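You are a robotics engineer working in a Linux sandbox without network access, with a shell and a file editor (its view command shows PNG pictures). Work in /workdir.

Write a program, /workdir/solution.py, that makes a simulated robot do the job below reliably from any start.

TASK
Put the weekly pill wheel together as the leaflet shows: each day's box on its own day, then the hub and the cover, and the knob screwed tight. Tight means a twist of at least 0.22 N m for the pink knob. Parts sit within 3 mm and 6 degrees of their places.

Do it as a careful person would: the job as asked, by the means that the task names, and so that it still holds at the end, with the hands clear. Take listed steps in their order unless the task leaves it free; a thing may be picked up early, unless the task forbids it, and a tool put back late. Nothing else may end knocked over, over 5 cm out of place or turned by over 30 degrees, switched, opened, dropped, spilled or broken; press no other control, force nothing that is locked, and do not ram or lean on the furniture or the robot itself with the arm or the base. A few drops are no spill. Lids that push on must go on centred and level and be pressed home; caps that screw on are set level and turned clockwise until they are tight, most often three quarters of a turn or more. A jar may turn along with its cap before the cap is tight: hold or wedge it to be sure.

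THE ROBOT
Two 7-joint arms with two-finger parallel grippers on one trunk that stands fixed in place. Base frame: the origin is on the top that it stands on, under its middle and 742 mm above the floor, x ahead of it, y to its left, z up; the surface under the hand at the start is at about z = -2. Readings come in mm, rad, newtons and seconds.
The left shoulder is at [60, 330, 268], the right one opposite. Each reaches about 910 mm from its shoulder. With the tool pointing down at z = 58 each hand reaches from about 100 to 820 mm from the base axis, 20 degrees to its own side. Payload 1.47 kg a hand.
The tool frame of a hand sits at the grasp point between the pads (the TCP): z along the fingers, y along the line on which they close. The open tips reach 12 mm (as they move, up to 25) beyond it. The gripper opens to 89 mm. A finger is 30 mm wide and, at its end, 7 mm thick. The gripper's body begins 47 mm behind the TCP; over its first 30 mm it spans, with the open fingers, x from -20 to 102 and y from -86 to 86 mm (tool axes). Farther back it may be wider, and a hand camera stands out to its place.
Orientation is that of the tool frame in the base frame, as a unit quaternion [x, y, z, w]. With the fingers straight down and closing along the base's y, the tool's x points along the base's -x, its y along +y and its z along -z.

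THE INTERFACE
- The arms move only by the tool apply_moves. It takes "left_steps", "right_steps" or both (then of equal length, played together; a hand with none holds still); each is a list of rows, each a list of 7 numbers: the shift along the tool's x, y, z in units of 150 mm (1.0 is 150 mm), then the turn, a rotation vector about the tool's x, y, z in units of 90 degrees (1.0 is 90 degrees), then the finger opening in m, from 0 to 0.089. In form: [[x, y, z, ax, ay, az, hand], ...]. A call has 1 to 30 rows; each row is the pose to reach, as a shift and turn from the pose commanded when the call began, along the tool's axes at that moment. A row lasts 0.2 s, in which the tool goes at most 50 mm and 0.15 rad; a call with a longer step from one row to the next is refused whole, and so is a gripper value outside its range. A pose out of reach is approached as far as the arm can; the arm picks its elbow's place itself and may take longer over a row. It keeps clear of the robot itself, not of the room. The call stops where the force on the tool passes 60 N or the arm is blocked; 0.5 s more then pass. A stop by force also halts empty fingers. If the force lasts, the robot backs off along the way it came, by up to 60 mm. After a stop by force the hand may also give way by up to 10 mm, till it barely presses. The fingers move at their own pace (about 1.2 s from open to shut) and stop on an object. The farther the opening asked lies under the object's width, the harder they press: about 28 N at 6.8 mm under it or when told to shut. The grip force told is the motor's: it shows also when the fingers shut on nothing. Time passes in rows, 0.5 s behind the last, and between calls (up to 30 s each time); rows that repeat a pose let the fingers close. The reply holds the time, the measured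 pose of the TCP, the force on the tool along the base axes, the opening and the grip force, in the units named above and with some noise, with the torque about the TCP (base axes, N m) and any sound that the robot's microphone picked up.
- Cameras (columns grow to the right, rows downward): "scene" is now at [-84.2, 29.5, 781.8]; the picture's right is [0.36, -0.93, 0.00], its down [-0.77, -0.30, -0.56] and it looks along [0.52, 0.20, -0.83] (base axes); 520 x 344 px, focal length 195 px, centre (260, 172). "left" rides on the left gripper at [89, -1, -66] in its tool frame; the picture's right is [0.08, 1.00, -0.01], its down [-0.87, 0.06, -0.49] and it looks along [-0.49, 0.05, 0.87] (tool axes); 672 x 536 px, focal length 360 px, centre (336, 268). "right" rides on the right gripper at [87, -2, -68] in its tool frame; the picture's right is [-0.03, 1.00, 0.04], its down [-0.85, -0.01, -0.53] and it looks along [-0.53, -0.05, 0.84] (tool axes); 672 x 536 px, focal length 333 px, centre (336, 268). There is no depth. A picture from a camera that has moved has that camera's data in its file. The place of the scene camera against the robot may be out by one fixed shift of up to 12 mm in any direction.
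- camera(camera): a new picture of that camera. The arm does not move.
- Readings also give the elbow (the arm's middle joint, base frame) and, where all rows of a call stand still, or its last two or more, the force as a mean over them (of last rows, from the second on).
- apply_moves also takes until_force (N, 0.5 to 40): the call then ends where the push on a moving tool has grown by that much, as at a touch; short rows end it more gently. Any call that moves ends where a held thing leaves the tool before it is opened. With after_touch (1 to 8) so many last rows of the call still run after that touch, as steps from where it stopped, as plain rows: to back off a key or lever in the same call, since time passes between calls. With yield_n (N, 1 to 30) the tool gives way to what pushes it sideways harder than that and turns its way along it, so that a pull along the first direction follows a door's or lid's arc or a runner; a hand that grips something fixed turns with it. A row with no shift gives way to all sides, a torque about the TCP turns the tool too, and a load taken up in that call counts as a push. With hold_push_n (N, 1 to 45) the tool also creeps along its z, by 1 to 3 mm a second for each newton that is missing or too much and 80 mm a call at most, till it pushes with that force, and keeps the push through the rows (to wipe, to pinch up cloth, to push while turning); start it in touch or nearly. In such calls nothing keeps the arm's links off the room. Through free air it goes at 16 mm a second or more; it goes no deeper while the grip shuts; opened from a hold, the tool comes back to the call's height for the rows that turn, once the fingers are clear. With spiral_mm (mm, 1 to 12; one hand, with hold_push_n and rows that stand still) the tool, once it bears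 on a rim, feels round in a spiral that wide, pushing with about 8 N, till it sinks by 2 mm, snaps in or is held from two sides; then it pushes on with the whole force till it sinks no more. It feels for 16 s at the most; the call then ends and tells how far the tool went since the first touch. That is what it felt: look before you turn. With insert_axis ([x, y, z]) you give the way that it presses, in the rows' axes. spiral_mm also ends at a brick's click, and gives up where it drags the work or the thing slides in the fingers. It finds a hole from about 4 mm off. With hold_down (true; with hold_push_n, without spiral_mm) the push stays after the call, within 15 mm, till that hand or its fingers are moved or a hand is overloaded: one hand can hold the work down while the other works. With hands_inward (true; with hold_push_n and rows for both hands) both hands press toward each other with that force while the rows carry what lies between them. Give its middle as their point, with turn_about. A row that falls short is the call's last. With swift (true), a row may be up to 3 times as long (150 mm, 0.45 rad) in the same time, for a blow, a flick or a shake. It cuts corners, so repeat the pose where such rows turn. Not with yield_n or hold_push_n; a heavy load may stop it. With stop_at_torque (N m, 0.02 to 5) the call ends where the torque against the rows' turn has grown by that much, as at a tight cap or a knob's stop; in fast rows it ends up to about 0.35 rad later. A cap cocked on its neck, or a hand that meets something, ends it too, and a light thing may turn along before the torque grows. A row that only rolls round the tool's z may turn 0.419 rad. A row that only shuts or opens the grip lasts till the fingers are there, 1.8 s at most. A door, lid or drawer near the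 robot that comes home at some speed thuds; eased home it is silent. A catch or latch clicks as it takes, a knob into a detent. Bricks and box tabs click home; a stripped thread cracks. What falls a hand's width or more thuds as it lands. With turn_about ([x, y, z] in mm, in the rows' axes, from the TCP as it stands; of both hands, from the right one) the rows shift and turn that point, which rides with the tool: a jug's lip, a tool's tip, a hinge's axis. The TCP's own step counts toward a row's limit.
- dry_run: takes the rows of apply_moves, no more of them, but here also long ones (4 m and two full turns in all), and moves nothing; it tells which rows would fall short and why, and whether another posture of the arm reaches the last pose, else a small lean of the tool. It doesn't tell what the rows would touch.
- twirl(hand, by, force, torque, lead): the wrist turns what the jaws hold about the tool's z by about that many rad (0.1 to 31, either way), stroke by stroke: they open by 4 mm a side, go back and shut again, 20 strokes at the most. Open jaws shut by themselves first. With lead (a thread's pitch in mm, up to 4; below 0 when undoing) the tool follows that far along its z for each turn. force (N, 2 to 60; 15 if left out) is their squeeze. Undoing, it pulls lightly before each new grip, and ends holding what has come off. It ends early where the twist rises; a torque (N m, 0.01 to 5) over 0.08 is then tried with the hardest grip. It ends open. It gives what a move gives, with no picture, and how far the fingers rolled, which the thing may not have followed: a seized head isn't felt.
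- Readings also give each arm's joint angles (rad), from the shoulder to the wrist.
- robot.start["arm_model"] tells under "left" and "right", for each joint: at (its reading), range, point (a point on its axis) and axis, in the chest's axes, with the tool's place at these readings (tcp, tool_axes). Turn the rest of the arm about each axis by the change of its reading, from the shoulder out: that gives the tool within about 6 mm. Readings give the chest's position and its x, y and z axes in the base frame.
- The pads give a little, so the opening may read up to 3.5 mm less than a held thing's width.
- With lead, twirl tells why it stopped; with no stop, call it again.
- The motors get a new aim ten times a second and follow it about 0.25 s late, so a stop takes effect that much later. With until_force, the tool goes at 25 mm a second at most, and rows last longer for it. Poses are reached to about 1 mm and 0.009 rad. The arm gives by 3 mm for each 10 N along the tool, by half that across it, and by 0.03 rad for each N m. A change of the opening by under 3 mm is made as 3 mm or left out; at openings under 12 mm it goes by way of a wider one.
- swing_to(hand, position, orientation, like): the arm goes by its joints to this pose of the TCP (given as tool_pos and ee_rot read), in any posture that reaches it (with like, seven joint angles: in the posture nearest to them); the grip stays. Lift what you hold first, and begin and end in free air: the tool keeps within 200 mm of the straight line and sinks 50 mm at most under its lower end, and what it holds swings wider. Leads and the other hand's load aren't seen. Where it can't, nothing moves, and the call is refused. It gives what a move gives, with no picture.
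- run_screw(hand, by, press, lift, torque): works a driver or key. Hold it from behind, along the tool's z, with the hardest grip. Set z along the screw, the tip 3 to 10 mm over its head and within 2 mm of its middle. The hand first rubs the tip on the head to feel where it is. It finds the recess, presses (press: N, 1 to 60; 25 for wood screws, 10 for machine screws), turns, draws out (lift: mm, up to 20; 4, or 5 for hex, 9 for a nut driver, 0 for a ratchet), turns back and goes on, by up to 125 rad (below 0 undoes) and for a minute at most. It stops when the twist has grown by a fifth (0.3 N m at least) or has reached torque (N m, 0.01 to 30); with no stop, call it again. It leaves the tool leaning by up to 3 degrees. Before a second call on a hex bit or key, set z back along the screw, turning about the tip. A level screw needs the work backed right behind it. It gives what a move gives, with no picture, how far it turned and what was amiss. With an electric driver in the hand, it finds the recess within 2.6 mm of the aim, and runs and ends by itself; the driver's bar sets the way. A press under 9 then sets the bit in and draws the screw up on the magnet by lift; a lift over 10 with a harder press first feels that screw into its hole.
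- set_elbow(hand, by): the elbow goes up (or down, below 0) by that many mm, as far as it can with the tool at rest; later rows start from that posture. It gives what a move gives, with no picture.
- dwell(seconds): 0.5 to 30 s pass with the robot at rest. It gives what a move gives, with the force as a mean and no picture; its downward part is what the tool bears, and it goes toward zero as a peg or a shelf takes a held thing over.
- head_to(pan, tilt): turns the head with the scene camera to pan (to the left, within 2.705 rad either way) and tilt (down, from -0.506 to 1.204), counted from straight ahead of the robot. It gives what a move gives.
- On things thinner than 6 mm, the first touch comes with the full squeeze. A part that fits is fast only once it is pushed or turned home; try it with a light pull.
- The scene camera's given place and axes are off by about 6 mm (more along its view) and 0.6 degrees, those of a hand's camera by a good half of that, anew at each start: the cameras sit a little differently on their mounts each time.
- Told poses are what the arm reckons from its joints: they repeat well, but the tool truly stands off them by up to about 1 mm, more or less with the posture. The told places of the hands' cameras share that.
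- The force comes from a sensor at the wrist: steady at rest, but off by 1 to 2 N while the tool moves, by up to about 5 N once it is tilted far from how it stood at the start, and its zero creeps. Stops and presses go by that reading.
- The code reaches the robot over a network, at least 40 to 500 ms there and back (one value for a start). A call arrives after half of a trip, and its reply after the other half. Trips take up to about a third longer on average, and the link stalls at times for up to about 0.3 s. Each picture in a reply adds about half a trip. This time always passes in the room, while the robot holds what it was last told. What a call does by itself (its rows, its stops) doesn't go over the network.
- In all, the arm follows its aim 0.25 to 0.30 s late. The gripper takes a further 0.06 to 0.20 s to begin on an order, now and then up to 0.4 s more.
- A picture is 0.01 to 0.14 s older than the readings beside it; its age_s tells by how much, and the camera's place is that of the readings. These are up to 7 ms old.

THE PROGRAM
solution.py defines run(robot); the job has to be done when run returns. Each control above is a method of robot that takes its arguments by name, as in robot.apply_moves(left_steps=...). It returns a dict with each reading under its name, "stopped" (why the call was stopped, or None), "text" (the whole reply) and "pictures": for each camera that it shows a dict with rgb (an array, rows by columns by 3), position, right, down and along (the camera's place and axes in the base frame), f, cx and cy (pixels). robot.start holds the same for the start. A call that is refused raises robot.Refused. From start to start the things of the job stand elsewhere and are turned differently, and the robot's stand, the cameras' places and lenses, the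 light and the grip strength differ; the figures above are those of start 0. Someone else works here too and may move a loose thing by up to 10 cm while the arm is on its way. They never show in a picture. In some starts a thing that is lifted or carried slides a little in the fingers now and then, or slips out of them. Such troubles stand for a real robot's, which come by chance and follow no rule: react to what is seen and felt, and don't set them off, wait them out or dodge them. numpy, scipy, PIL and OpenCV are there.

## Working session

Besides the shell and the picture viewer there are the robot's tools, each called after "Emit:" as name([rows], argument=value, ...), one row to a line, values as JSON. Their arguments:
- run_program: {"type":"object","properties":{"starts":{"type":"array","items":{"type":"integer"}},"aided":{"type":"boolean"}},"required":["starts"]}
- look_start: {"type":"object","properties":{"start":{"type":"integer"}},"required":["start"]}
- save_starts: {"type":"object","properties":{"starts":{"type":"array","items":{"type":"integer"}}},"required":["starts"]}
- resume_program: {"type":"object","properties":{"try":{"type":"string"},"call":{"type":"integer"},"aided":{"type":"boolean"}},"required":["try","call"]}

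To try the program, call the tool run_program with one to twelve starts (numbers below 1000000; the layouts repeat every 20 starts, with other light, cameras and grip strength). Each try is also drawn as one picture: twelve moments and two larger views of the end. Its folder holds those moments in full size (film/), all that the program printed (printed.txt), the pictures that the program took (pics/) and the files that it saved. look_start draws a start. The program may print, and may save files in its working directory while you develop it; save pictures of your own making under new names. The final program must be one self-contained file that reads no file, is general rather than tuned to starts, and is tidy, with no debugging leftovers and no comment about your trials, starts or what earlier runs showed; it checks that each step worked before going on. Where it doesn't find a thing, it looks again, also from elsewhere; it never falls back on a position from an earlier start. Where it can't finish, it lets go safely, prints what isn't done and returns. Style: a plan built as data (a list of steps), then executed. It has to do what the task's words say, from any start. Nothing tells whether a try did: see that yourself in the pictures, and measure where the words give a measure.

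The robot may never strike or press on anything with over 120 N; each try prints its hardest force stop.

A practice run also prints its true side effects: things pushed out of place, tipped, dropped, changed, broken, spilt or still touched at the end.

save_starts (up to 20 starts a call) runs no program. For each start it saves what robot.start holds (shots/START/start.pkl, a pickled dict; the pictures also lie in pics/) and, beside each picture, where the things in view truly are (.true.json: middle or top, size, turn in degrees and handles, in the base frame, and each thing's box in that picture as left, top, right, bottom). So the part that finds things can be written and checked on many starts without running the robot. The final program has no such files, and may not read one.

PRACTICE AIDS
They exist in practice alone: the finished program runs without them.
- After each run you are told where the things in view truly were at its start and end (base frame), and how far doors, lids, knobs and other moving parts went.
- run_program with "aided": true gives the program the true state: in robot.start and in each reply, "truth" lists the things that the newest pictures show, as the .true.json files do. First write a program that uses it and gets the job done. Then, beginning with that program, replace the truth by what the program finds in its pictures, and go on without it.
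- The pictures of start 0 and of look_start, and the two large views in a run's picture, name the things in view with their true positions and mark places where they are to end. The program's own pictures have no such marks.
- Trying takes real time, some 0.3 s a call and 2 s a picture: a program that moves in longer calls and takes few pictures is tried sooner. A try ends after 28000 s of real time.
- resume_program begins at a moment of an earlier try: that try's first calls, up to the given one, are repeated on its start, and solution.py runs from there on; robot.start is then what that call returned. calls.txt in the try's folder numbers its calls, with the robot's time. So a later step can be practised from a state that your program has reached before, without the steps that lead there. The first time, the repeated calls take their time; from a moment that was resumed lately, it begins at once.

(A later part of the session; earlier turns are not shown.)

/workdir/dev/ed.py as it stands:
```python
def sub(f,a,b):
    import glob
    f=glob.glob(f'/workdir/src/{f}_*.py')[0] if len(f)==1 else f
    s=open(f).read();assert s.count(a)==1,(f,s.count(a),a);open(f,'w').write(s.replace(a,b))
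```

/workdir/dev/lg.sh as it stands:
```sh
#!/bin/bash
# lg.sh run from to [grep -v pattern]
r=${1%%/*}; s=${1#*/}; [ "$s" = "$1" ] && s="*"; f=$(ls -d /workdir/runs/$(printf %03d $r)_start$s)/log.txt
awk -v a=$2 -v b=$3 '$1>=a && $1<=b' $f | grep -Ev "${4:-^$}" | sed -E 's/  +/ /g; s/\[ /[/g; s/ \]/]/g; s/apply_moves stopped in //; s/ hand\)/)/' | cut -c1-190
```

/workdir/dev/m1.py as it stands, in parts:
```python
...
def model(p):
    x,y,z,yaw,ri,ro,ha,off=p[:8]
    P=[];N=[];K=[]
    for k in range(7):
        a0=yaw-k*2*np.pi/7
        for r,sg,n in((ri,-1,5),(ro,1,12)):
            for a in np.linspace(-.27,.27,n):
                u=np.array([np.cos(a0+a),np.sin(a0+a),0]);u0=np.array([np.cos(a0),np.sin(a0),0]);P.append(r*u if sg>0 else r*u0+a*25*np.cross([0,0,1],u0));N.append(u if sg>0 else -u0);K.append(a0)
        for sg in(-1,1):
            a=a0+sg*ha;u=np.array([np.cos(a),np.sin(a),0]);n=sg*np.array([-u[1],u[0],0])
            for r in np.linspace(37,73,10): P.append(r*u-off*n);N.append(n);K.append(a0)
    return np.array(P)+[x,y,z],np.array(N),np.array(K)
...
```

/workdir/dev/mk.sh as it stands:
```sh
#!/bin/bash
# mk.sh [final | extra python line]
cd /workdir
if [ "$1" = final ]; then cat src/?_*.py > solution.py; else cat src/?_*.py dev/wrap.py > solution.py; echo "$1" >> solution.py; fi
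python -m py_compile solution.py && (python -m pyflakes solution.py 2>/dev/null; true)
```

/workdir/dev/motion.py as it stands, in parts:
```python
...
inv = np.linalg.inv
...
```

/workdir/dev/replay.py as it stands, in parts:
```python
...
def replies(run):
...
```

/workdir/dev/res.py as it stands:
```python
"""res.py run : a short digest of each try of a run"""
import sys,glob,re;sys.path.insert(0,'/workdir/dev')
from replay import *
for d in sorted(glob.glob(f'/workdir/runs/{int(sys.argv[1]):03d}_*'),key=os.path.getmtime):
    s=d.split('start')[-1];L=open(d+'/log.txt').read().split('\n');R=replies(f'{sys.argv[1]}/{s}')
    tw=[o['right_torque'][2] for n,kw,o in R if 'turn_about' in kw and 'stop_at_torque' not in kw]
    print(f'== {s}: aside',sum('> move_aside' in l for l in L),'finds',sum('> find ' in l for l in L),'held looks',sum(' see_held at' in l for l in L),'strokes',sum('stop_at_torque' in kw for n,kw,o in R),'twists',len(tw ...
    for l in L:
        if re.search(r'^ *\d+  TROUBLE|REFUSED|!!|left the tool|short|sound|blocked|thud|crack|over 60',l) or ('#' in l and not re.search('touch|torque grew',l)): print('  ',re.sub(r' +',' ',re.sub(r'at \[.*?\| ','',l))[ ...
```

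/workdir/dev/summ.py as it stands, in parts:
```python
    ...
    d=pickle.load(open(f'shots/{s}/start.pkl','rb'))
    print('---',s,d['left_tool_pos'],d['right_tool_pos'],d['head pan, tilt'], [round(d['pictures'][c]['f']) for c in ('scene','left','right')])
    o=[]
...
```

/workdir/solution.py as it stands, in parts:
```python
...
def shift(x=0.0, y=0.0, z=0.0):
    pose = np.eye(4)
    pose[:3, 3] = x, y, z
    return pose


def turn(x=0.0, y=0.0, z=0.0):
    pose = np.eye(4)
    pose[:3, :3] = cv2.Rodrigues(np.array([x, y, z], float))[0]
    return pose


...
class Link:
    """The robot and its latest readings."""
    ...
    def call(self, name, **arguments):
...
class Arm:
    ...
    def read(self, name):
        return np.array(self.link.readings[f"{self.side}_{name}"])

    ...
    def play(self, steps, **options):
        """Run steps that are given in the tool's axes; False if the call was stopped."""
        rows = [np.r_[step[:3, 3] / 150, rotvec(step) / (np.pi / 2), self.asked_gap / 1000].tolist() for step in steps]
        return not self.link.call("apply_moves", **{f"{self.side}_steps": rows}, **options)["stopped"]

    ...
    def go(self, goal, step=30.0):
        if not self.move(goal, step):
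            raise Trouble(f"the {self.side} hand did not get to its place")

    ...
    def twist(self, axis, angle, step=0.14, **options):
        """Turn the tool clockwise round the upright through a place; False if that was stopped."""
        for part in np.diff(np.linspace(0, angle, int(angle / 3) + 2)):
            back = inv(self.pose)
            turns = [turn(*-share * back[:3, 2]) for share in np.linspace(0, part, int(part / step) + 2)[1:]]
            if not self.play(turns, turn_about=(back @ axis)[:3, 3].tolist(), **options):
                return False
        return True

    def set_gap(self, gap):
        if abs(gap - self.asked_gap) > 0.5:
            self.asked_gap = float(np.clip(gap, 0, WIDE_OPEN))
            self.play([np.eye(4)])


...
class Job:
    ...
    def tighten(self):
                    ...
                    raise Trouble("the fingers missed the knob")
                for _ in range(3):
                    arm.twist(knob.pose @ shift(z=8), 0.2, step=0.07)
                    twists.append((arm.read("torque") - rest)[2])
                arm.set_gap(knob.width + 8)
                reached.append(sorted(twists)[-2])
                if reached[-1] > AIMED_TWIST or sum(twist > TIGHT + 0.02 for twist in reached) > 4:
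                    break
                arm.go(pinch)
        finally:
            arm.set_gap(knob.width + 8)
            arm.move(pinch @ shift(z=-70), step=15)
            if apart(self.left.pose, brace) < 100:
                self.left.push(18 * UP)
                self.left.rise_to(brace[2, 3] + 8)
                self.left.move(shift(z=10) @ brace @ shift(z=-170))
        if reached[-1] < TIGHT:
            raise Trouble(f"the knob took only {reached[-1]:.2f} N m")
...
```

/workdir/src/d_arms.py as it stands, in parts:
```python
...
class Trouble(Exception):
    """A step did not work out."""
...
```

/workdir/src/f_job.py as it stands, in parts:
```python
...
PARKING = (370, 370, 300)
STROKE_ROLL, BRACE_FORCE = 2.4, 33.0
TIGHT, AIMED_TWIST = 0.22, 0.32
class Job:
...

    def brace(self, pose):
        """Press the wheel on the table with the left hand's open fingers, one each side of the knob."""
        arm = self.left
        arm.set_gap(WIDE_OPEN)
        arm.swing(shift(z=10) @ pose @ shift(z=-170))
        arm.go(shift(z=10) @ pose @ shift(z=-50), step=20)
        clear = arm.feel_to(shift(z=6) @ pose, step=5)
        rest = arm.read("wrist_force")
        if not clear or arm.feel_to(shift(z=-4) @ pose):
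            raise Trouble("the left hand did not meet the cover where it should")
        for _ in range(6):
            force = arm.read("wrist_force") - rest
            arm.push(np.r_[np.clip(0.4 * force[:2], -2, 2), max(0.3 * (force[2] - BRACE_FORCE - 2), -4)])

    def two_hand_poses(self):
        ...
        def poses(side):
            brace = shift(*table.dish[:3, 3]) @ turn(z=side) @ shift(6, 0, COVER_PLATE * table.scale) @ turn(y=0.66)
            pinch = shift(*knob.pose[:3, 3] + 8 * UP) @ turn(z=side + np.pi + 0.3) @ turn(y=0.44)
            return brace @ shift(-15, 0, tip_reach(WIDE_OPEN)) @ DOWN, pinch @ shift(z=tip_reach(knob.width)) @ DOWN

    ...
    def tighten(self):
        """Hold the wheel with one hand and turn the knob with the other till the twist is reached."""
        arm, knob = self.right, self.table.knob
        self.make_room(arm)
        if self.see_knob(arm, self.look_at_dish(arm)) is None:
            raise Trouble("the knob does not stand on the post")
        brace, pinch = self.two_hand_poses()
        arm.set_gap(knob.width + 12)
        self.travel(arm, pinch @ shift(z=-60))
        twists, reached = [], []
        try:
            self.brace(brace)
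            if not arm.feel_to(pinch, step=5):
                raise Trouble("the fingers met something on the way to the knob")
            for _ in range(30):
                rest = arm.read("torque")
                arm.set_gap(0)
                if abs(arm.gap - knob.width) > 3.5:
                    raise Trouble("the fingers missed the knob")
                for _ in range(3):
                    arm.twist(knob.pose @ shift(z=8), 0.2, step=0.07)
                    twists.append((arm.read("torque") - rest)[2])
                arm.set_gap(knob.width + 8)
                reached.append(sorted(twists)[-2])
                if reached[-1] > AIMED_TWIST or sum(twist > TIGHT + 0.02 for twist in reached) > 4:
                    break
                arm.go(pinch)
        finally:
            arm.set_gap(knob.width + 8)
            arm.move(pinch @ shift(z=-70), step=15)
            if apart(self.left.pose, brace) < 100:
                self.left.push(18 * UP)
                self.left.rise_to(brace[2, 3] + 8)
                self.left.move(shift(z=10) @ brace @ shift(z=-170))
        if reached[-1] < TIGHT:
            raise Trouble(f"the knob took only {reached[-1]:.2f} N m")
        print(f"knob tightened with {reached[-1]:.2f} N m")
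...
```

Emit:
run_program(starts=[16,13,8,1,2,3], aided=true)

```text
start 16: the program ran to its end; ended at 833 s after 449 calls; force stops 0; side effects: none; picture: runs/044_start16/film.png
truly, at the start (base frame, mm): pill wheel dish middle [303.0, 67.0, 20.0], turned -134.0 degrees; red day box middle [464.0, 233.0, 8.0], turned -147.0 degrees; orange day box middle [292.0, 219.0, 8.0], turned 87.0 degrees; yellow day box middle [360.0, 342.0, 8.0], turned 122.0 degrees; green day box middle [309.0, 308.0, 8.0], turned -106.0 degrees; teal day box middle [435.0, 350.0, 8.0], turned 84.0 degrees; blue day box middle [360.0, 237.0, 8.0], turned -177.0 degrees; purple day box middle [357.0, 410.0, 8.0], turned -105.0 degrees; gray hub middle [294.0, -309.0, 9.0], turned 124.0 degrees; clear cover middle [337.0, -180.0, 6.0], turned 4.0 degrees; pink knob middle [389.0, -323.0, 5.0], turned 134.0 degrees; pill wheel leaflet middle [623.0, 58.0, 124.0], turned -87.0 degrees; cover tray middle [341.0, -209.0, -3.0], turned -86.0 degrees; day box tray middle [370.0, 328.0, -3.0], turned -89.0 degrees
truly, at the end (base frame, mm): pill wheel dish middle [299.0, 72.0, 20.0], turned -140.0 degrees; red day box middle [269.0, 108.0, 9.0], turned -140.0 degrees; orange day box middle [308.0, 118.0, 9.0], turned 168.0 degrees; yellow day box middle [340.0, 93.0, 9.0], turned 117.0 degrees; green day box middle [341.0, 52.0, 9.0], turned 66.0 degrees; teal day box middle [310.0, 26.0, 9.0], turned 14.0 degrees; blue day box middle [270.0, 34.0, 9.0], turned -37.0 degrees; purple day box middle [251.0, 70.0, 9.0], turned -88.0 degrees; clear cover middle [299.0, 72.0, 27.0], turned 26.0 degrees; pink knob middle [299.0, 72.0, 47.0], turned -155.0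 degrees; day box tray middle [370.0, 328.0, -3.0], turned -89.0 degrees; cover tray middle [341.0, -205.0, -3.0], turned -86.0 degrees; blue pajama top middle [324.0, 601.0, 21.0], its own corners (two of the hem, then the upper outer ends) [[348.0, 612.0, 4.0], [325.0, 620.0, -7.0], [258.0, 685.0, -7.0], [357.0, 503.0, 7.0]], the middle of its top edge [274.0, 580.0, -7.0], 22% lying open
knob tightened with 0.27 N m
the pill wheel is put together

start 13: the program ran to its end; ended at 725 s after 409 calls; force stops 0; side effects: none; picture: runs/044_start13/film.png
truly, at the start (base frame, mm): pill wheel dish middle [261.0, -96.0, 24.0], turned 112.0 degrees; red day box middle [325.0, 186.0, 11.0], turned 113.0 degrees; orange day box middle [263.0, 195.0, 11.0], turned -86.0 degrees; yellow day box middle [242.0, 109.0, 11.0], turned 70.0 degrees; green day box middle [393.0, 199.0, 11.0], turned -94.0 degrees; teal day box middle [396.0, 78.0, 11.0], turned -89.0 degrees; blue day box middle [330.0, 288.0, 11.0], turned 159.0 degrees; purple day box middle [316.0, 87.0, 11.0], turned 39.0 degrees; gray hub middle [210.0, -459.0, 12.0], turned -15.0 degrees; clear cover middle [259.0, -327.0, 9.0], turned 165.0 degrees; pink knob middle [307.0, -434.0, 9.0], turned -167.0 degrees; cover tray middle [277.0, -351.0, 0.0], turned -92.0 degrees; day box tray middle [324.0, 191.0, -1.0], turned -97.0 degrees; pill wheel leaflet middle [544.0, -106.0, 127.0], turned -97.0 degrees
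truly, at the end (base frame, mm): pill wheel dish middle [311.0, -87.0, 24.0], turned 112.0 degrees; red day box middle [357.0, -69.0, 12.0], turned 112.0 degrees; orange day box middle [355.0, -112.0, 12.0], turned 60.0 degrees; yellow day box middle [319.0, -135.0, 12.0], turned 9.0 degrees; green day box middle [278.0, -124.0, 12.0], turned -43.0 degrees; teal day box middle [261.0, -83.0, 12.0], turned -93.0 degrees; blue day box middle [282.0, -46.0, 12.0], turned -145.0 degrees; purple day box middle [325.0, -39.0, 12.0], turned 163.0 degrees; gray hub middle [311.0, -87.0, 13.0], turned 58.0 degrees; clear cover middle [311.0, -87.0, 31.0], turned -152.0 degrees; pink knob middle [311.0, -87.0, 52.0], turned -54.0 degrees; blue pajama top middle [301.0, 474.0, 24.0], its own corners (two of the hem, then the upper outer ends) [[326.0, 482.0, 6.0], [304.0, 492.0, -4.0], [245.0, 564.0, -5.0], [323.0, 372.0, 10.0]], the middle of its top edge [249.0, 457.0, -4.0], 22% lying open; cover tray middle [277.0, -351.0, 0.0], turned -92.0 degrees; day box tray middle [324.0, 191.0, -1.0], turned -97.0 degrees; pill wheel leaflet middle [544.0, -106.0, 127.0], turned -97.0 degrees
calibrate right: the views of the dish do not agree
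knob tightened with 0.33 N m
the pill wheel is put together

start 8: the program ran to its end; ended at 1003 s after 465 calls; force stops 0; side effects: none; picture: runs/044_start8/film.png
truly, at the start (base frame, mm): pill wheel dish middle [307.0, 131.0, 19.0], turned 82.0 degrees; red day box middle [440.0, 312.0, 7.0], turned 101.0 degrees; orange day box middle [271.0, 385.0, 7.0], turned 79.0 degrees; yellow day box middle [349.0, 299.0, 7.0], turned 94.0 degrees; green day box middle [443.0, 387.0, 7.0], turned -104.0 degrees; teal day box middle [360.0, 447.0, 7.0], turned 121.0 degrees; blue day box middle [351.0, 391.0, 7.0], turned -40.0 degrees; purple day box middle [285.0, 270.0, 7.0], turned -105.0 degrees; gray hub middle [330.0, -240.0, 8.0], turned 69.0 degrees; clear cover middle [396.0, -97.0, 5.0], turned 89.0 degrees; pink knob middle [436.0, -246.0, 5.0], turned 143.0 degrees; pill wheel leaflet middle [616.0, 120.0, 123.0], turned -84.0 degrees; day box tray middle [352.0, 379.0, -4.0], turned -84.0 degrees; cover tray middle [384.0, -145.0, -4.0], turned -91.0 degrees; blue pajama top middle [291.0, 659.0, 20.0], its own corners (two of the hem, then the upper outer ends) [[315.0, 671.0, 2.0], [292.0, 678.0, -8.0], [223.0, 741.0, -9.0], [328.0, 563.0, 6.0]], the middle of its top edge [242.0, 636.0, -8.0], 22% lying open
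truly, at the end (base frame, mm): pill wheel dish middle [296.0, 140.0, 19.0], turned 36.0 degrees; red day box middle [325.0, 101.0, 8.0], turned 36.0 degrees; orange day box middle [284.0, 93.0, 8.0], turned -16.0 degrees; yellow day box middle [251.0, 121.0, 8.0], turned -67.0 degrees; green day box middle [253.0, 163.0, 8.0], turned -118.0 degrees; teal day box middle [287.0, 189.0, 8.0], turned -170.0 degrees; blue day box middle [329.0, 178.0, 8.0], turned 139.0 degrees; purple day box middle [345.0, 138.0, 8.0], turned 87.0 degrees; gray hub middle [297.0, 140.0, 9.0], turned 57.0 degrees; clear cover middle [296.0, 140.0, 27.0], turned 75.0 degrees; pink knob middle [296.0, 140.0, 48.0], turned -164.0 degrees; day box tray middle [352.0, 379.0, -4.0], turned -84.0 degrees; cover tray middle [384.0, -145.0, -4.0], turned -91.0 degrees; blue pajama top middle [291.0, 659.0, 20.0], its own corners (two of the hem, then the upper outer ends) [[315.0, 671.0, 2.0], [292.0, 678.0, -8.0], [223.0, 741.0, -9.0], [328.0, 563.0, 6.0]], the middle of its top edge [242.0, 636.0, -8.0], 22% lying open; pill wheel leaflet middle [616.0, 120.0, 123.0], turned -84.0 degrees
tighten: the right hand did not get to its place
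knob tightened with 0.42 N m
the pill wheel is put together

start 1: the program ran to its end; ended at 785 s after 412 calls; force stops 0; side effects: none; picture: runs/044_start1/film.png
truly, at the start (base frame, mm): pill wheel dish middle [348.0, 60.0, 24.0], turned -76.0 degrees; red day box middle [303.0, 244.0, 11.0], turned -158.0 degrees; orange day box middle [311.0, 317.0, 11.0], turned -141.0 degrees; yellow day box middle [239.0, 323.0, 11.0], turned 78.0 degrees; green day box middle [295.0, 408.0, 11.0], turned 176.0 degrees; teal day box middle [368.0, 345.0, 11.0], turned -63.0 degrees; blue day box middle [369.0, 223.0, 11.0], turned -172.0 degrees; purple day box middle [238.0, 231.0, 11.0], turned -113.0 degrees; gray hub middle [262.0, -314.0, 12.0], turned 157.0 degrees; clear cover middle [297.0, -165.0, 8.0], turned 154.0 degrees; pink knob middle [338.0, -306.0, 8.0], turned 102.0 degrees; pill wheel leaflet middle [585.0, -8.0, 126.0], turned -84.0 degrees; cover tray middle [302.0, -196.0, -1.0], turned -83.0 degrees; day box tray middle [300.0, 317.0, -1.0], turned -91.0 degrees
truly, at the end (base frame, mm): pill wheel dish middle [344.0, 68.0, 24.0], turned -90.0 degrees; red day box middle [292.0, 68.0, 12.0], turned -90.0 degrees; orange day box middle [311.0, 108.0, 12.0], turned -142.0 degrees; yellow day box middle [356.0, 119.0, 12.0], turned 167.0 degrees; green day box middle [391.0, 90.0, 12.0], turned 115.0 degrees; teal day box middle [392.0, 45.0, 12.0], turned 64.0 degrees; blue day box middle [356.0, 18.0, 12.0], turned 13.0 degrees; purple day box middle [312.0, 28.0, 12.0], turned -39.0 degrees; gray hub middle [345.0, 68.0, 12.0], turned -162.0 degrees; clear cover middle [345.0, 68.0, 32.0], turned 164.0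 degrees; pink knob middle [344.0, 68.0, 54.0], turned 53.0 degrees; day box tray middle [300.0, 317.0, -1.0], turned -91.0 degrees; cover tray middle [302.0, -196.0, -1.0], turned -83.0 degrees; blue pajama top middle [255.0, 591.0, 23.0], its own corners (two of the hem, then the upper outer ends) [[279.0, 603.0, 5.0], [256.0, 610.0, -6.0], [186.0, 672.0, -6.0], [293.0, 495.0, 9.0]], the middle of its top edge [206.0, 567.0, -5.0], 22% lying open
knob tightened with 0.38 N m
the pill wheel is put together

start 2: the program ran to its end; ended at 783 s after 390 calls; force stops 0; side effects: none; picture: runs/044_start2/film.png
truly, at the start (base frame, mm): pill wheel dish middle [384.0, 11.0, 26.0], turned -85.0 degrees; red day box middle [259.0, 174.0, 12.0], turned 139.0 degrees; orange day box middle [322.0, 362.0, 12.0], turned -56.0 degrees; yellow day box middle [412.0, 213.0, 12.0], turned 153.0 degrees; green day box middle [340.0, 283.0, 12.0], turned 167.0 degrees; teal day box middle [255.0, 270.0, 12.0], turned 112.0 degrees; blue day box middle [401.0, 334.0, 12.0], turned -24.0 degrees; purple day box middle [341.0, 200.0, 12.0], turned -88.0 degrees; gray hub middle [258.0, -317.0, 13.0], turned -44.0 degrees; clear cover middle [360.0, -199.0, 10.0], turned 40.0 degrees; pink knob middle [386.0, -317.0, 10.0], turned -57.0 degrees; day box tray middle [337.0, 277.0, 0.0], turned -86.0 degrees; pill wheel leaflet middle [599.0, 53.0, 127.0], turned -91.0 degrees; cover tray middle [343.0, -240.0, 0.0], turned -98.0 degrees; blue pajama top middle [326.0, 550.0, 24.0], its own corners (two of the hem, then the upper outer ends) [[350.0, 560.0, 6.0], [327.0, 568.0, -4.0], [262.0, 634.0, -5.0], [358.0, 451.0, 10.0]], the middle of its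 top edge [276.0, 529.0, -4.0], 22% lying open
truly, at the end (base frame, mm): pill wheel dish middle [380.0, 16.0, 26.0], turned -80.0 degrees; red day box middle [328.0, 6.0, 14.0], turned -80.0 degrees; orange day box middle [340.0, 51.0, 14.0], turned -132.0 degrees; yellow day box middle [383.0, 67.0, 14.0], turned 177.0 degrees; green day box middle [424.0, 46.0, 14.0], turned 125.0 degrees; teal day box middle [432.0, 0.0, 14.0], turned 73.0 degrees; blue day box middle [400.0, -33.0, 14.0], turned 23.0 degrees; purple day box middle [354.0, -31.0, 14.0], turned -29.0 degrees; gray hub middle [380.0, 15.0, 14.0], turned 7.0 degrees; clear cover middle [380.0, 15.0, 34.0], turned 62.0 degrees; pink knob middle [380.0, 16.0, 56.0], turned 36.0 degrees; day box tray middle [337.0, 277.0, 0.0], turned -86.0 degrees; cover tray middle [343.0, -240.0, 0.0], turned -98.0 degrees; blue pajama top middle [326.0, 550.0, 24.0], its own corners (two of the hem, then the upper outer ends) [[350.0, 560.0, 6.0], [327.0, 568.0, -4.0], [262.0, 634.0, -5.0], [358.0, 451.0, 10.0]], the middle of its top edge [276.0, 529.0, -4.0], 22% lying open; pill wheel leaflet middle [599.0, 53.0, 127.0], turned -91.0 degrees
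install green box: the fingers missed the green box
knob tightened with 0.33 N m
the pill wheel is put together

start 3: the program ran to its end; ended at 864 s after 417 calls; force stops 0; side effects: none; picture: runs/044_start3/film.png
truly, at the start (base frame, mm): pill wheel dish middle [266.0, 89.0, 19.0], turned -103.0 degrees; red day box middle [324.0, 251.0, 7.0], turned 94.0 degrees; orange day box middle [420.0, 356.0, 7.0], turned 101.0 degrees; yellow day box middle [346.0, 439.0, 7.0], turned 81.0 degrees; green day box middle [258.0, 277.0, 7.0], turned -30.0 degrees; teal day box middle [423.0, 271.0, 7.0], turned 88.0 degrees; blue day box middle [344.0, 353.0, 7.0], turned -85.0 degrees; purple day box middle [254.0, 362.0, 7.0], turned -41.0 degrees; gray hub middle [246.0, -317.0, 8.0], turned 62.0 degrees; clear cover middle [274.0, -174.0, 5.0], turned -31.0 degrees; pink knob middle [314.0, -300.0, 5.0], turned -167.0 degrees; pill wheel leaflet middle [570.0, 79.0, 124.0], turned -95.0 degrees; day box tray middle [342.0, 341.0, -4.0], turned -94.0 degrees; cover tray middle [282.0, -209.0, -3.0], turned -85.0 degrees; blue pajama top middle [332.0, 632.0, 21.0], its own corners (two of the hem, then the upper outer ends) [[357.0, 640.0, 3.0], [335.0, 650.0, -8.0], [276.0, 723.0, -8.0], [354.0, 531.0, 7.0]], the middle of its top edge [280.0, 616.0, -8.0], 22% lying open
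truly, at the end (base frame, mm): pill wheel dish middle [263.0, 96.0, 19.0], turned -122.0 degrees; red day box middle [224.0, 121.0, 8.0], turned -122.0 degrees; orange day box middle [257.0, 144.0, 8.0], turned -173.0 degrees; yellow day box middle [296.0, 130.0, 8.0], turned 135.0 degrees; green day box middle [309.0, 91.0, 8.0], turned 83.0 degrees; teal day box middle [288.0, 56.0, 8.0], turned 33.0 degrees; blue day box middle [247.0, 52.0, 8.0], turned -19.0 degrees; purple day box middle [218.0, 80.0, 8.0], turned -71.0 degrees; gray hub middle [263.0, 96.0, 8.0], turned 107.0 degrees; clear cover middle [263.0, 96.0, 26.0], turned -16.0 degrees; pink knob middle [263.0, 96.0, 46.0], turned -30.0 degrees; day box tray middle [341.0, 341.0, -4.0], turned -94.0 degrees; cover tray middle [282.0, -209.0, -3.0], turned -85.0 degrees; blue pajama top middle [332.0, 632.0, 21.0], its own corners (two of the hem, then the upper outer ends) [[357.0, 640.0, 3.0], [335.0, 650.0, -8.0], [276.0, 723.0, -8.0], [354.0, 531.0, 7.0]], the middle of its top edge [280.0, 616.0, -8.0], 22% lying open; pill wheel leaflet middle [570.0, 79.0, 124.0], turned -95.0 degrees
knob tightened with 0.43 N m
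the pill wheel is put together
```

```bash
cd /workdir && cat > dev/tw.py <<'E'
"""tw.py run/start...: twist readings with the knob's true turn against the dish"""
import sys;sys.path.insert(0,'/workdir/dev')
from replay import *
for run in sys.argv[1:]:
    R=replies(run);T={};out='';last=None;tot=0;prev=0;d0=None
    for i,(n,kw,o) in enumerate(R):
        if not isinstance(o,dict): continue
        for x in o.get('truth',[]): T[x['name']]=x
        if 'turn_about' in kw and 'stop_at_torque' not in kw:
            d=T['pill wheel dish']['yaw'] if T else 0;rel=T['pink knob']['yaw']-d if T else 0;d0=d if d0 is None else d0
            tot-=0 if last is None else (rel-last+180)%360-180;last=rel
            out+=(' | ' if i>prev+1 else ' ')+f"{o['right_torque'][2]*100:.0f}@{tot:.0f}"+(f'({d-d0:.0f})' if abs(d-d0)>2 else '');prev=i
    print(run,out)
E
python dev/res.py 44; python dev/tw.py 44/16 44/13 44/8 44/1 44/2 44/3
```

```text
== 1: aside 1 finds 3 held looks 27 strokes 17 twists 12 [0.19, 0.24, 0.24, 0.25, 0.34, 0.35, 0.43, 0.47]
== 13: aside 0 finds 3 held looks 27 strokes 13 twists 18 [0.21, 0.31, 0.25, 0.27, 0.08, 0.37, 0.22, 0.17]
    10 TROUBLE calibrate the views of the dish do not agree
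== 2: aside 0 finds 4 held looks 27 strokes 14 twists 12 [0.18, 0.22, 0.3, 0.33, 0.28, 0.2, 0.34, 0.32]
    38 TROUBLE install the fingers missed the green box
== 3: aside 0 finds 3 held looks 27 strokes 15 twists 18 [0.24, 0.19, 0.27, 0.22, 0.34, 0.4, 0.38, 0.45]
== 16: aside 0 finds 3 held looks 27 strokes 19 twists 27 [0.14, 0.29, 0.17, 0.12, 0.23, 0.2, 0.07, 0.21]
    437 # apply_moves stopped in row 3 (left hand): the held thing left the tool 
== 8: aside 0 finds 3 held looks 27 strokes 19 twists 18 [0.22, 0.12, 0.13, 0.42, 0.26, 0.17, 0.41, 0.24]
    411 TROUBLE tighten the right hand did not get to its place
44/16  | -4@0 -3@12 1@23 | -2@34 6@49 -1@60 | 10@71 8@82 18@93 | 19@103 23@113 18@114 | 13@114 22@116 20@119 | 13@119 15@119 18@122 | 14@124 14@124 29@124 | 17@127 12@127 23@127 | 20@129 7@129 21@130
44/13  | 6@0 8@12 9@23 | 13@34 13@46 17@56 | 11@67 28@79 29@90 | 33@97 21@98 31@98 | 25@102 27@104 8@104 | 37@104 22@107 17@107
44/8  | 7@0 7@11 6@22 | 6@34 8@45 10@56 | 8@67 12@78 16@89 | 15@100 22@111 12@117 | 13@119 42@120 26@120 | 17@120 41@120 24@120
44/1  | 9@0 14@11 16@23 | 19@34 19@45 24@54 | 24@66 25@77 34@88 | 35@99 43@110 47@122
44/2  | 5@0 7@12 11@23 | 12@34 18@46 22@57 | 30@67 33@75 28@81 | 20@81 34@85 32@90
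44/3  | 1@0 -1@12 0@23 | 1@34 0@46 4@57 | 8@68 11@79 15@90 | 24@101 24@112 19@123 | 27@131 22@132 34@142 | 40@146 38@156 45@165
```

```bash
cd /workdir && dev/lg.sh 44/16 420 440 'track'; dev/lg.sh 44/8 385 425 'track' | cut -c1-150; python - <<'E'
import sys;sys.path.insert(0,'dev')
from replay import *
R=replies('44/8')
for c in range(405,413):
    n,kw,o=R[c];print(c,n,[k for k in kw],o['right_tool_pos'],o['right_joint angles'],[ (k,v) for k,v in o.items() if 'reach' in k or 'meet' in k or 'short' in k], o['text'][:0])
print(R[411][2]['text'][:700])
E
```

```text
 420 twist True F [3.4 1.8 -0.2] T [0.07 -0.11 0.14] [-151.0, -141.0]
 421 twist True F [2.6 0.4 -0.1] T [-0.02 0.05 0.14] [-151.0, -141.0]
 422 twist True F [3.2 0.1 -0.2] T [-0.02 -0.1 0.29] [-151.0, -141.0]
 426 twist True F [2.9 0.9 0.] T [-0.01 -0.12 0.17] [-154.0, -141.0]
 427 twist True F [2.8 0.6 -0.4] T [0. -0.03 0.12] [-154.0, -141.0]
 428 twist True F [4.4 1.5 0.] T [-0.02 -0.18 0.23] [-154.0, -141.0]
 432 twist True F [2. 2.1 -0.2] T [0.04 -0.14 0.2] [-156.0, -141.0]
 433 twist True F [1.8 1.2 0.1] T [-0.04 -0.12 0.07] [-156.0, -141.0]
 434 twist True F [1.5 -0.4 0.3] T [-0.08 -0.04 0.21] [-157.0, -141.0]
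 437 # row 3 (left): the held thing left the tool 
 439 > inspect t=818.1
 391 twist True F [3.2 3. 0.4] T [0.04 0.12 0.07] [-45.0, 36.0]
 392 twist True F [4.4 1.6 0.5] T [-0.01 0.16 0.07] [-56.0, 36.0]
 393 twist True F [3.8 3. 0.6] T [0.08 0.12 0.06] [-67.0, 36.0]
 397 twist True F [4.9 1.2 0.7] T [-0.05 0.2 0.06] [-79.0, 36.0]
 398 twist True F [4.8 1.6 0.5] T [0.03 0.15 0.08] [-90.0, 36.0]
 399 twist True F [5. 2.7 0.2] T [0.06 0.09 0.1] [-101.0, 36.0]
 403 twist True F [5.6 3.8 0.5] T [0.07 -0.05 0.08] [-112.0, 36.0]
 404 twist True F [5.8 3.6 0.2] T [0.07 -0.01 0.12] [-123.0, 36.0]
 405 twist True F [6.5 3.5 0.7] T [0.01 -0.01 0.16] [-134.0, 36.0]
 411 TROUBLE tighten the right hand did not get to its place
 411 > recover t=901.9
 412 > find_dish right t=903.3
 416 > tighten t=911.8
 419 see_knob -0.99 at [302. 136.7 37.] tilt 0.1/0 err [-1. -0.3 -1.] yaw -134.0 scores 79/100
 423 > brace t=924.8
405 apply_moves ['right_steps', 'turn_about'] [305.6, 124.0, 67.6] [1.007, 0.272, 0.127, 2.396, 0.599, 0.051, 2.403] [] 
406 apply_moves ['right_steps'] [305.6, 124.1, 67.8] [1.011, 0.272, 0.124, 2.396, 0.597, 0.051, 2.409] [] 
407 apply_moves ['right_steps'] [307.8, 122.6, 65.9] [0.648, 0.316, 0.375, 2.274, 0.672, 0.363, 1.649] [] 
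408 apply_moves ['right_steps'] [319.6, 95.1, 130.8] [0.6, 0.11, 0.337, 2.306, 0.63, 0.557, 1.684] [] 
409 apply_moves ['left_steps'] [319.3, 95.4, 130.5] [0.6, 0.112, 0.337, 2.306, 0.63, 0.557, 1.686] [] 
410 apply_moves ['left_steps'] [319.4, 95.3, 130.4] [0.6, 0.112, 0.337, 2.306, 0.63, 0.557, 1.686] [] 
411 apply_moves ['left_steps'] [319.4, 95.4, 130.5] [0.6, 0.112, 0.337, 2.306, 0.63, 0.557, 1.686] [] 
412 apply_moves ['right_steps'] [319.1, 95.1, 134.6] [0.599, 0.101, 0.337, 2.304, 0.625, 0.567, 1.693] [] 
t: 901.9
left_tool_pos: [307.4, 240.3, 188.3]
left_ee_rot: [0.669, 0.67, -0.229, 0.228]
left_wrist_force: [-0.2, -0.9, -0.5]
left_torque: [0.04, -0.07, 0.03]
left_finger_gap: 88.4
left_gripper_force: 0.2
left_joint angles: [0.176, -0.737, -0.333, 2.861, 0.494, 1.094, 1.25]
left_elbow: [-95.0, 375.1, 518.1]
right_tool_pos: [319.4, 95.4, 130.5]
right_ee_rot: [0.787, -0.578, -0.176, -0.128]
right_wrist_force: [0.6, -0.3, 0.9]
right_torque: [0.0, 0.08, 0.0]
right_finger_gap: 39.5
right_gripper_force: 0.0
right_joint angles: [0.6, 0.112, 0.337, 2.306, 0.63, 0.557, 1.686]
right_elbow: [117.9, -268.9, 553.9]
left joints allow a turn about the tool's z of: [5.585, -2.094]
chest position: [-0.0, -0.2
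```

```bash
cd /workdir && python - <<'E'
import sys;sys.path.insert(0,'dev')
from replay import *
from scipy.spatial.transform import Rotation as Ro
R=replies('44/8')
q0=Ro.from_quat(R[389][2]['right_ee_rot'])
for c in range(388,409):
    n,kw,o=R[c];print(c,o['t'],len(kw.get('right_steps',[])),o['right_tool_pos'],(Ro.from_quat(o['right_ee_rot'])*q0.inv()).as_rotvec().round(3),o['right_joint angles'],o['right_finger_gap'])
print(R[407][2]['text'][-330:])
E
dev/lg.sh 44/8 240 390 | grep -E 'twist|see_knob' | sed -E 's/ at .*//; s/F \[.*\] T//' | paste - - | cut -c1-120
```

```text
388 857.7 0 [317.9, 99.8, 121.5] [0. 0. 0.] [0.52, 0.145, 0.429, 2.306, 0.62, 0.518, 1.696] 42.9
389 861.5 14 [310.9, 124.3, 67.2] [0. 0. 0.] [0.574, 0.33, 0.443, 2.269, 0.62, 0.354, 1.688] 42.9
390 863.2 1 [312.0, 124.2, 67.4] [ 0.    -0.002 -0.002] [0.574, 0.33, 0.442, 2.269, 0.62, 0.353, 1.686] 30.4
391 864.8 3 [310.0, 123.6, 67.4] [ 0.001 -0.002 -0.196] [0.637, 0.305, 0.421, 2.321, 0.667, 0.232, 1.857] 30.4
392 866.4 3 [307.8, 123.6, 67.2] [-0.    -0.004 -0.405] [0.766, 0.286, 0.337, 2.368, 0.651, 0.117, 2.114] 30.4
393 867.9 3 [305.8, 124.2, 67.6] [-0.002 -0.008 -0.601] [0.995, 0.274, 0.14, 2.402, 0.567, 0.04, 2.429] 30.4
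394 869.8 1 [305.8, 124.1, 67.7] [-0.003 -0.008 -0.603] [0.997, 0.272, 0.138, 2.402, 0.567, 0.04, 2.429] 39.5
395 872.3 8 [309.9, 123.0, 66.6] [0.002 0.006 0.003] [0.593, 0.325, 0.422, 2.269, 0.651, 0.363, 1.658] 39.5
396 873.9 1 [312.6, 123.4, 67.2] [ 0.004  0.003 -0.003] [0.593, 0.326, 0.419, 2.267, 0.651, 0.36, 1.66] 30.4
397 875.5 3 [310.1, 122.8, 67.1] [ 0.007 -0.001 -0.2  ] [0.654, 0.302, 0.403, 2.323, 0.705, 0.232, 1.827] 30.4
398 877.0 3 [307.6, 122.8, 67.3] [ 0.005 -0.005 -0.401] [0.775, 0.284, 0.332, 2.368, 0.693, 0.117, 2.07] 30.4
399 878.6 3 [305.7, 123.1, 66.9] [ 0.004 -0.004 -0.596] [0.979, 0.274, 0.161, 2.402, 0.616, 0.033, 2.379] 30.4
400 880.6 1 [305.6, 123.1, 67.0] [ 0.006 -0.005 -0.598] [0.979, 0.274, 0.159, 2.403, 0.616, 0.033, 2.381] 39.5
401 883.2 8 [308.2, 123.4, 66.8] [-0.005  0.002 -0.004] [0.635, 0.318, 0.386, 2.272, 0.656, 0.363, 1.669] 39.5
402 884.8 1 [312.0, 124.1, 67.8] [-0.001 -0.003 -0.008] [0.635, 0.319, 0.382, 2.265, 0.654, 0.36, 1.67] 30.7
403 886.4 3 [309.9, 123.6, 67.6] [-0.003 -0.004 -0.199] [0.7, 0.297, 0.36, 2.316, 0.689, 0.246, 1.85] 30.7
404 888.0 3 [307.9, 123.7, 67.5] [-0.004  0.    -0.398] [0.806, 0.283, 0.295, 2.36, 0.681, 0.134, 2.086] 30.7
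405 889.7 3 [305.6, 124.0, 67.6] [-0.004  0.    -0.601] [1.007, 0.272, 0.127, 2.396, 0.599, 0.051, 2.403] 30.7
406 891.8 1 [305.6, 124.1, 67.8] [-0.003 -0.001 -0.606] [1.011, 0.272, 0.124, 2.396, 0.597, 0.051, 2.409] 39.5
407 894.3 8 [307.8, 122.6, 65.9] [-0.003 -0.001  0.004] [0.648, 0.316, 0.375, 2.274, 0.672, 0.363, 1.649] 40.0
408 896.5 6 [319.6, 95.1, 130.8] [-0.003 -0.001  0.004] [0.6, 0.11, 0.337, 2.306, 0.63, 0.557, 1.684] 39.5
per_force: 1.1
right_joint angles: [0.648, 0.316, 0.375, 2.274, 0.672, 0.363, 1.649]
right_elbow: [158.0, -232.0, 531.0]
right joints allow a turn about the tool's z of: [1.571, -5.934]
chest position: [-0.1, -0.2, 267.7]
chest axes: [[1.0, 0.0, 0.0004], [0.0, 1.0, 0.0002], [-0.0004, -0.0002, 1.0]]
head pan, tilt: [0.086, 1.063]
 258 see_knob None none (true ([436.0, -246.0, 5.0], 0)) scores 63/100 17/11	 278 twist True  [0.03 0.09 -0.01] [67.0, 7
 283 see_knob 6.29	 288 twist True  [-0.04 0.16 0.02] [152.0, 69.0]
 293 see_knob 5.32	 298 twist True  [0.15 0.12 0.02] [-123.0, 65.0]
 303 see_knob 4.54	 308 twist True  [0.07 0.13 0.02] [-37.0, 62.0]
 313 see_knob 3.87	 318 twist True  [0.01 0.12 0.02] [50.0, 58.0]
 323 see_knob 2.97	 328 twist True  [0.08 0.06 0.01] [135.0, 49.0]
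 333 see_knob 2.13	 338 twist True  [0.07 0.18 0.01] [-138.0, 43.0]
 343 see_knob 1.01	 348 twist True  [0.15 0.14 0.01] [-54.0, 39.0]
 353 see_knob 0.20	 358 twist True  [0.08 -0.16 -0.01] [32.0, 36.0]
 363 see_knob -0.74	 367 twist False  [0.11 0.03 -0.04] [-34.0, 35.0]
 374 see_knob -1.24	
```

```bash
cd /workdir && python - <<'E'
exec(open('dev/ed.py').read())
sub('d','''int(angle / 3) + 2''','''int(abs(angle) / 3) + 2''')
sub('d','''int(part / step) + 2''','''int(abs(part) / step) + 2''')
sub('f','''                arm.go(pinch)
''','''                arm.twist(knob.pose @ shift(z=8), -0.6)
''')
E
cat > dev/exp1.py <<'E'
def run(robot):
    L = Link(robot); arm = Arm(L, 'right'); arm.asked_gap = 0; T = {}
    def rel():
        for x in L.readings.get('truth', []): T[x['name']] = x
        return -(T['pink knob']['yaw'] - T['pill wheel dish']['yaw']) % 360
    L.call('camera', camera='right'); r0 = rel(); axis = shift(*T['pink knob']['centre']); out = open('log.txt', 'w')
    def back(a=-0.6): arm.set_gap(38); arm.twist(axis, a); arm.set_gap(0)
    def note(name, vals): print(name, vals, file=out, flush=True)
    def trial(name, fn, n=3):
        v = []
        for i in range(n):
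            back(); a = rel(); fn(); v.append((round(rel() - a), float(arm.read('torque')[2]), arm.read('wrist_force').round().tolist()))
        note(name, v + [rel() - r0, T['pill wheel dish']['yaw']])
    trial('slow', lambda: arm.twist(axis, .6, step=.021))
    trial('fast', lambda: arm.twist(axis, .6, step=.14))
    trial('swift', lambda: arm.twist(axis, .6, step=.4, swift=True))
    def wedge(a):
        arm.play([turn(x=a)] * 2); arm.twist(axis, .6, step=.07); t = arm.read('torque'); arm.play([turn(x=-a)] * 2); L.readings['right_torque'] = t
    trial('wedge+', lambda: wedge(.03), 2)
    trial('wedge-', lambda: wedge(-.03), 2)
    def side(y):
        arm.play([shift(y=y)] * 2); arm.twist(axis, .6, step=.07); t = dict(L.readings); arm.play([shift(y=-y)] * 2); L.readings['right_torque'] = t['right_torque']; L.readings['right_wrist_force'] = t['right_wrist_force']
    trial('side+', lambda: side(1), 2)
    trial('side-', lambda: side(-1), 2)
    trial('slow', lambda: arm.twist(axis, .6, step=.021))
    v = []
    back()
    for i in range(20):
        arm.twist(axis, .03); t = arm.read('torque')[2]; arm.play([np.eye(4)] * 3); v.append(f"{t*100:.0f}/{arm.read('torque')[2]*100:.0f}")
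    note('fine', ' '.join(v) + f' {rel() - r0}')
E
cat src/[a-d]_*.py dev/exp1.py > solution.py
```

```text
(no output)
```

Emit:
resume_program(try="044_start16", call=434, aided=true)

```text
start 16: the program ran to its end; ended at 1035 s after 140 calls; force stops 0; side effects: pw cover is still touched; pw knob is still touched; picture: runs/045_start16/film.png
truly, at the start (base frame, mm): pill wheel dish middle [303.0, 67.0, 20.0], turned -134.0 degrees; red day box middle [464.0, 233.0, 8.0], turned -147.0 degrees; orange day box middle [292.0, 219.0, 8.0], turned 87.0 degrees; yellow day box middle [360.0, 342.0, 8.0], turned 122.0 degrees; green day box middle [309.0, 308.0, 8.0], turned -106.0 degrees; teal day box middle [435.0, 350.0, 8.0], turned 84.0 degrees; blue day box middle [360.0, 237.0, 8.0], turned -177.0 degrees; purple day box middle [357.0, 410.0, 8.0], turned -105.0 degrees; gray hub middle [294.0, -309.0, 9.0], turned 124.0 degrees; clear cover middle [337.0, -180.0, 6.0], turned 4.0 degrees; pink knob middle [389.0, -323.0, 5.0], turned 134.0 degrees; pill wheel leaflet middle [623.0, 58.0, 124.0], turned -87.0 degrees; cover tray middle [341.0, -209.0, -3.0], turned -86.0 degrees; day box tray middle [370.0, 328.0, -3.0], turned -89.0 degrees
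truly, at the end (base frame, mm): pill wheel dish middle [301.0, 71.0, 20.0], turned -143.0 degrees; red day box middle [273.0, 108.0, 9.0], turned -143.0 degrees; orange day box middle [313.0, 116.0, 9.0], turned 165.0 degrees; yellow day box middle [344.0, 90.0, 9.0], turned 114.0 degrees; green day box middle [342.0, 49.0, 9.0], turned 63.0 degrees; teal day box middle [310.0, 24.0, 9.0], turned 11.0 degrees; blue day box middle [270.0, 35.0, 9.0], turned -40.0 degrees; purple day box middle [253.0, 71.0, 9.0], turned -91.0 degrees; gray hub middle [301.0, 71.0, 9.0], turned 178.0 degrees; clear cover middle [301.0, 71.0, 26.0], turned 25.0 degrees; pink knob middle [301.0, 71.0, 46.0], turned 151.0 degrees; day box tray middle [370.0, 328.0, -3.0], turned -89.0 degrees; cover tray middle [341.0, -205.0, -3.0], turned -86.0 degrees; pill wheel leaflet middle [623.0, 58.0, 124.0], turned -87.0 degrees
```

```bash
cd /workdir && cat runs/045_start16/log.txt
```

```text
slow [(1, 0.16, [1.0, 1.0, -0.0]), (1, 0.12, [0.0, -2.0, 1.0]), (0, 0.17, [2.0, 1.0, -0.0]), 1.0, -141.0]
fast [(2, 0.04, [1.0, 1.0, 0.0]), (1, 0.04, [4.0, 1.0, 0.0]), (1, -0.01, [3.0, 1.0, -0.0]), 5.0, -141.0]
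swift [(5, 0.05, [3.0, 2.0, -0.0]), (4, 0.11, [3.0, 1.0, 0.0]), (8, 0.2, [3.0, 0.0, -0.0]), 23.0, -142.0]
wedge+ [(2, 0.27, [3.0, -0.0, 2.0]), (0, 0.23, [4.0, 2.0, -0.0]), 25.0, -142.0]
wedge- [(3, 0.18, [1.0, -3.0, 1.0]), (0, 0.12, [2.0, -2.0, 0.0]), 28.0, -142.0]
side+ [(0, 0.22, [3.0, -1.0, 2.0]), (1, 0.15, [4.0, -0.0, 1.0]), 29.0, -142.0]
side- [(13, 0.21, [-2.0, -3.0, 1.0]), (2, 0.29, [-4.0, -2.0, 1.0]), 44.0, -142.0]
slow [(1, 0.2, [-0.0, -3.0, 2.0]), (6, 0.28, [-1.0, -0.0, -0.0]), (1, 0.39, [-1.0, -1.0, 0.0]), 51.0, -142.0]
fine 13/11 15/13 20/17 19/18 27/24 33/31 38/36 32/30 34/30 29/27 26/22 27/21 16/16 8/10 13/6 10/2 17/11 21/19 23/17 37/24 50.0
```

```bash
cd /workdir && dev/lg.sh 44/16 380 412 'track' | cut -c1-100 | tail -14; python - <<'E'
s=open('dev/exp1.py').read()
i=s.index("    trial('slow'")
s=s[:i]+'''
    for k in range(7):
        v = []; back(); v.append(f"[{arm.read('torque')[2]*100:.0f}]")
        for i in range(12):
            arm.twist(axis, .05, step=.03); v.append(f"{arm.read('torque')[2]*100:.0f}@{(rel() - r0) % 360:.0f}")
        note('fine', ' '.join(v))
'''
open('dev/exp2.py','w').write(s)
E
cat src/[a-d]_*.py dev/exp2.py > solution.py
```

```text
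 385 twist True F [2.6 2. -0.3] T [0. -0.01 -0.03] [-39.0, -141.0]
 386 twist True F [2.1 -0.2 0.5] T [-0.04 0. 0.01] [-50.0, -141.0]
 390 twist True F [2.4 1. -0.1] T [-0.01 -0.04 -0.02] [-61.0, -141.0]
 391 twist True F [2.9 1.2 -0.3] T [-0.01 -0.03 0.06] [-76.0, -141.0]
 392 twist True F [1.7 -2.2 1.9] T [0.01 -0.02 -0.01] [-87.0, -141.0]
 396 twist True F [4. 1.3 -0.1] T [0.05 -0.19 0.1] [-98.0, -141.0]
 397 twist True F [3.7 2. -0.4] T [0.1 0. 0.08] [-109.0, -141.0]
 398 twist True F [4. 1.3 0.] T [0.02 -0.02 0.18] [-120.0, -141.0]
 402 twist True F [3.9 1.5 0.1] T [0.01 -0.15 0.19] [-130.0, -141.0]
 403 twist True F [3.7 1.7 0.] T [-0.03 -0.16 0.23] [-140.0, -141.0]
 404 twist True F [3.1 -0.6 0.6] T [0.02 -0.13 0.18] [-141.0, -141.0]
 408 twist True F [2.8 1.5 -0.1] T [-0.02 -0.08 0.13] [-141.0, -141.0]
 409 twist True F [3. 0.7 0.1] T [-0.08 -0.04 0.22] [-143.0, -141.0]
 410 twist True F [3.5 1.3 -0.1] T [-0.04 -0.06 0.2] [-146.0, -141.0]
```

Emit:
resume_program(try="044_start16", call=386, aided=true)

```text
start 16: the program ran to its end; ended at 862 s after 106 calls; force stops 0; side effects: pw cover is still touched; pw knob is still touched; picture: runs/046_start16/film.png
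truly, at the start (base frame, mm): pill wheel dish middle [303.0, 67.0, 20.0], turned -134.0 degrees; red day box middle [464.0, 233.0, 8.0], turned -147.0 degrees; orange day box middle [292.0, 219.0, 8.0], turned 87.0 degrees; yellow day box middle [360.0, 342.0, 8.0], turned 122.0 degrees; green day box middle [309.0, 308.0, 8.0], turned -106.0 degrees; teal day box middle [435.0, 350.0, 8.0], turned 84.0 degrees; blue day box middle [360.0, 237.0, 8.0], turned -177.0 degrees; purple day box middle [357.0, 410.0, 8.0], turned -105.0 degrees; gray hub middle [294.0, -309.0, 9.0], turned 124.0 degrees; clear cover middle [337.0, -180.0, 6.0], turned 4.0 degrees; pink knob middle [389.0, -323.0, 5.0], turned 134.0 degrees; pill wheel leaflet middle [623.0, 58.0, 124.0], turned -87.0 degrees; cover tray middle [341.0, -209.0, -3.0], turned -86.0 degrees; day box tray middle [370.0, 328.0, -3.0], turned -89.0 degrees
truly, at the end (base frame, mm): pill wheel dish middle [302.0, 69.0, 20.0], turned -142.0 degrees; red day box middle [273.0, 106.0, 9.0], turned -142.0 degrees; orange day box middle [313.0, 115.0, 9.0], turned 166.0 degrees; yellow day box middle [344.0, 89.0, 9.0], turned 115.0 degrees; green day box middle [343.0, 48.0, 9.0], turned 64.0 degrees; teal day box middle [311.0, 23.0, 9.0], turned 12.0 degrees; blue day box middle [272.0, 33.0, 9.0], turned -39.0 degrees; purple day box middle [254.0, 69.0, 9.0], turned -91.0 degrees; gray hub middle [302.0, 70.0, 9.0], turned 178.0 degrees; clear cover middle [302.0, 69.0, 27.0], turned 24.0 degrees; pink knob middle [302.0, 69.0, 47.0], turned -156.0 degrees; day box tray middle [370.0, 328.0, -3.0], turned -89.0 degrees; cover tray middle [341.0, -205.0, -3.0], turned -86.0 degrees; pill wheel leaflet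 middle [623.0, 58.0, 124.0], turned -87.0 degrees
```

```bash
cd /workdir && cat runs/046_start16/log.txt
```

```text
fine [-4] 3@2 3@5 4@8 5@11 2@14 7@17 3@20 4@23 5@26 7@28 6@31 6@34
fine [1] 8@37 8@39 7@42 14@45 11@48 12@51 9@53 14@56 8@59 12@62 11@65 9@67
fine [0] 16@70 19@72 18@75 21@78 20@80 19@83 19@83 19@84 19@84 17@84 14@84 10@85
fine [-5] 10@84 9@85 7@85 8@85 19@85 18@86 21@88 22@90 23@92 16@94 18@94 13@94
fine [-8] 17@94 17@94 12@95 11@95 13@95 12@95 8@95 17@95 22@95 23@96 13@96 13@96
fine [-2] 18@97 20@97 15@97 13@97 12@97 11@97 10@98 6@98 14@98 4@98 20@98 14@99
fine [-3] 27@101 26@103 30@105 21@105 20@105 15@105 12@105 12@105 12@105 9@105 7@105 17@105
```

```bash
cd /workdir && python - <<'E'
exec(open('dev/ed.py').read())
s=open('src/f_job.py').read()
a=s.index('''                rest = arm.read("torque")''');b=s.index('''        finally:
            arm.set_gap(knob.width + 8)''')
s=s[:a]+'''                twists += self.wind(arm, [WIND / 3] * 3, step=0.07)
                reached.append(sorted(twists)[-2])
                if reached[-1] > AIMED_TWIST or sum(twist > TIGHT + 0.02 for twist in reached) > 4:
                    break
                pads_slip = 0.15 < reached[-1] < reached[-2] + 0.03
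                if pads_slip:
                    self.wind(arm, [WIND], step=0.4, swift=True)
'''+s[b:]
open('src/f_job.py','w').write(s)
sub('f','twists, reached = [], []','twists, reached = [], [0.0]')
sub('f','STROKE_ROLL, BRACE_FORCE = 2.4, 33.0','STROKE_ROLL, WIND, BRACE_FORCE = 2.4, 0.6, 33.0')
sub('f','turn(z=side + np.pi + 0.3)','turn(z=side + np.pi + WIND / 2)')
sub('f','''    def brace(self, pose):''','''    def wind(self, arm, angles, **options):
        """Grip the knob, turn it on by these angles, let go and turn back. Gives the twist felt after each."""
        knob, rest, twists = self.table.knob, arm.read("torque"), []
        arm.set_gap(0)
        if abs(arm.gap - knob.width) > 3.5:
            raise Trouble("the fingers missed the knob")
        for angle in angles:
            arm.twist(knob.pose, angle, **options)
            twists.append((arm.read("torque") - rest)[2])
        arm.set_gap(knob.width + 8)
        arm.twist(knob.pose, -sum(angles))
        return twists

    def brace(self, pose):''')
import glob,json,collections
c=collections.Counter()
for f in glob.glob('shots/*/pics/*scene*.true.json'):
    j=json.load(open(f));j=j if isinstance(j,list) else j.get('things',j.get('truth'))
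    for x in j:
        if any(k in x['name'] for k in ('day box','hub','knob','clear')) and 'tray' not in x['name']: c[x['name'].split()[-1],x.get('tilt')]+=1
print(c)
E
dev/mk.sh
```

```text
Counter({('box', 0): 203, ('hub', 0): 29, ('cover', 0): 29, ('knob', 0): 29})
```

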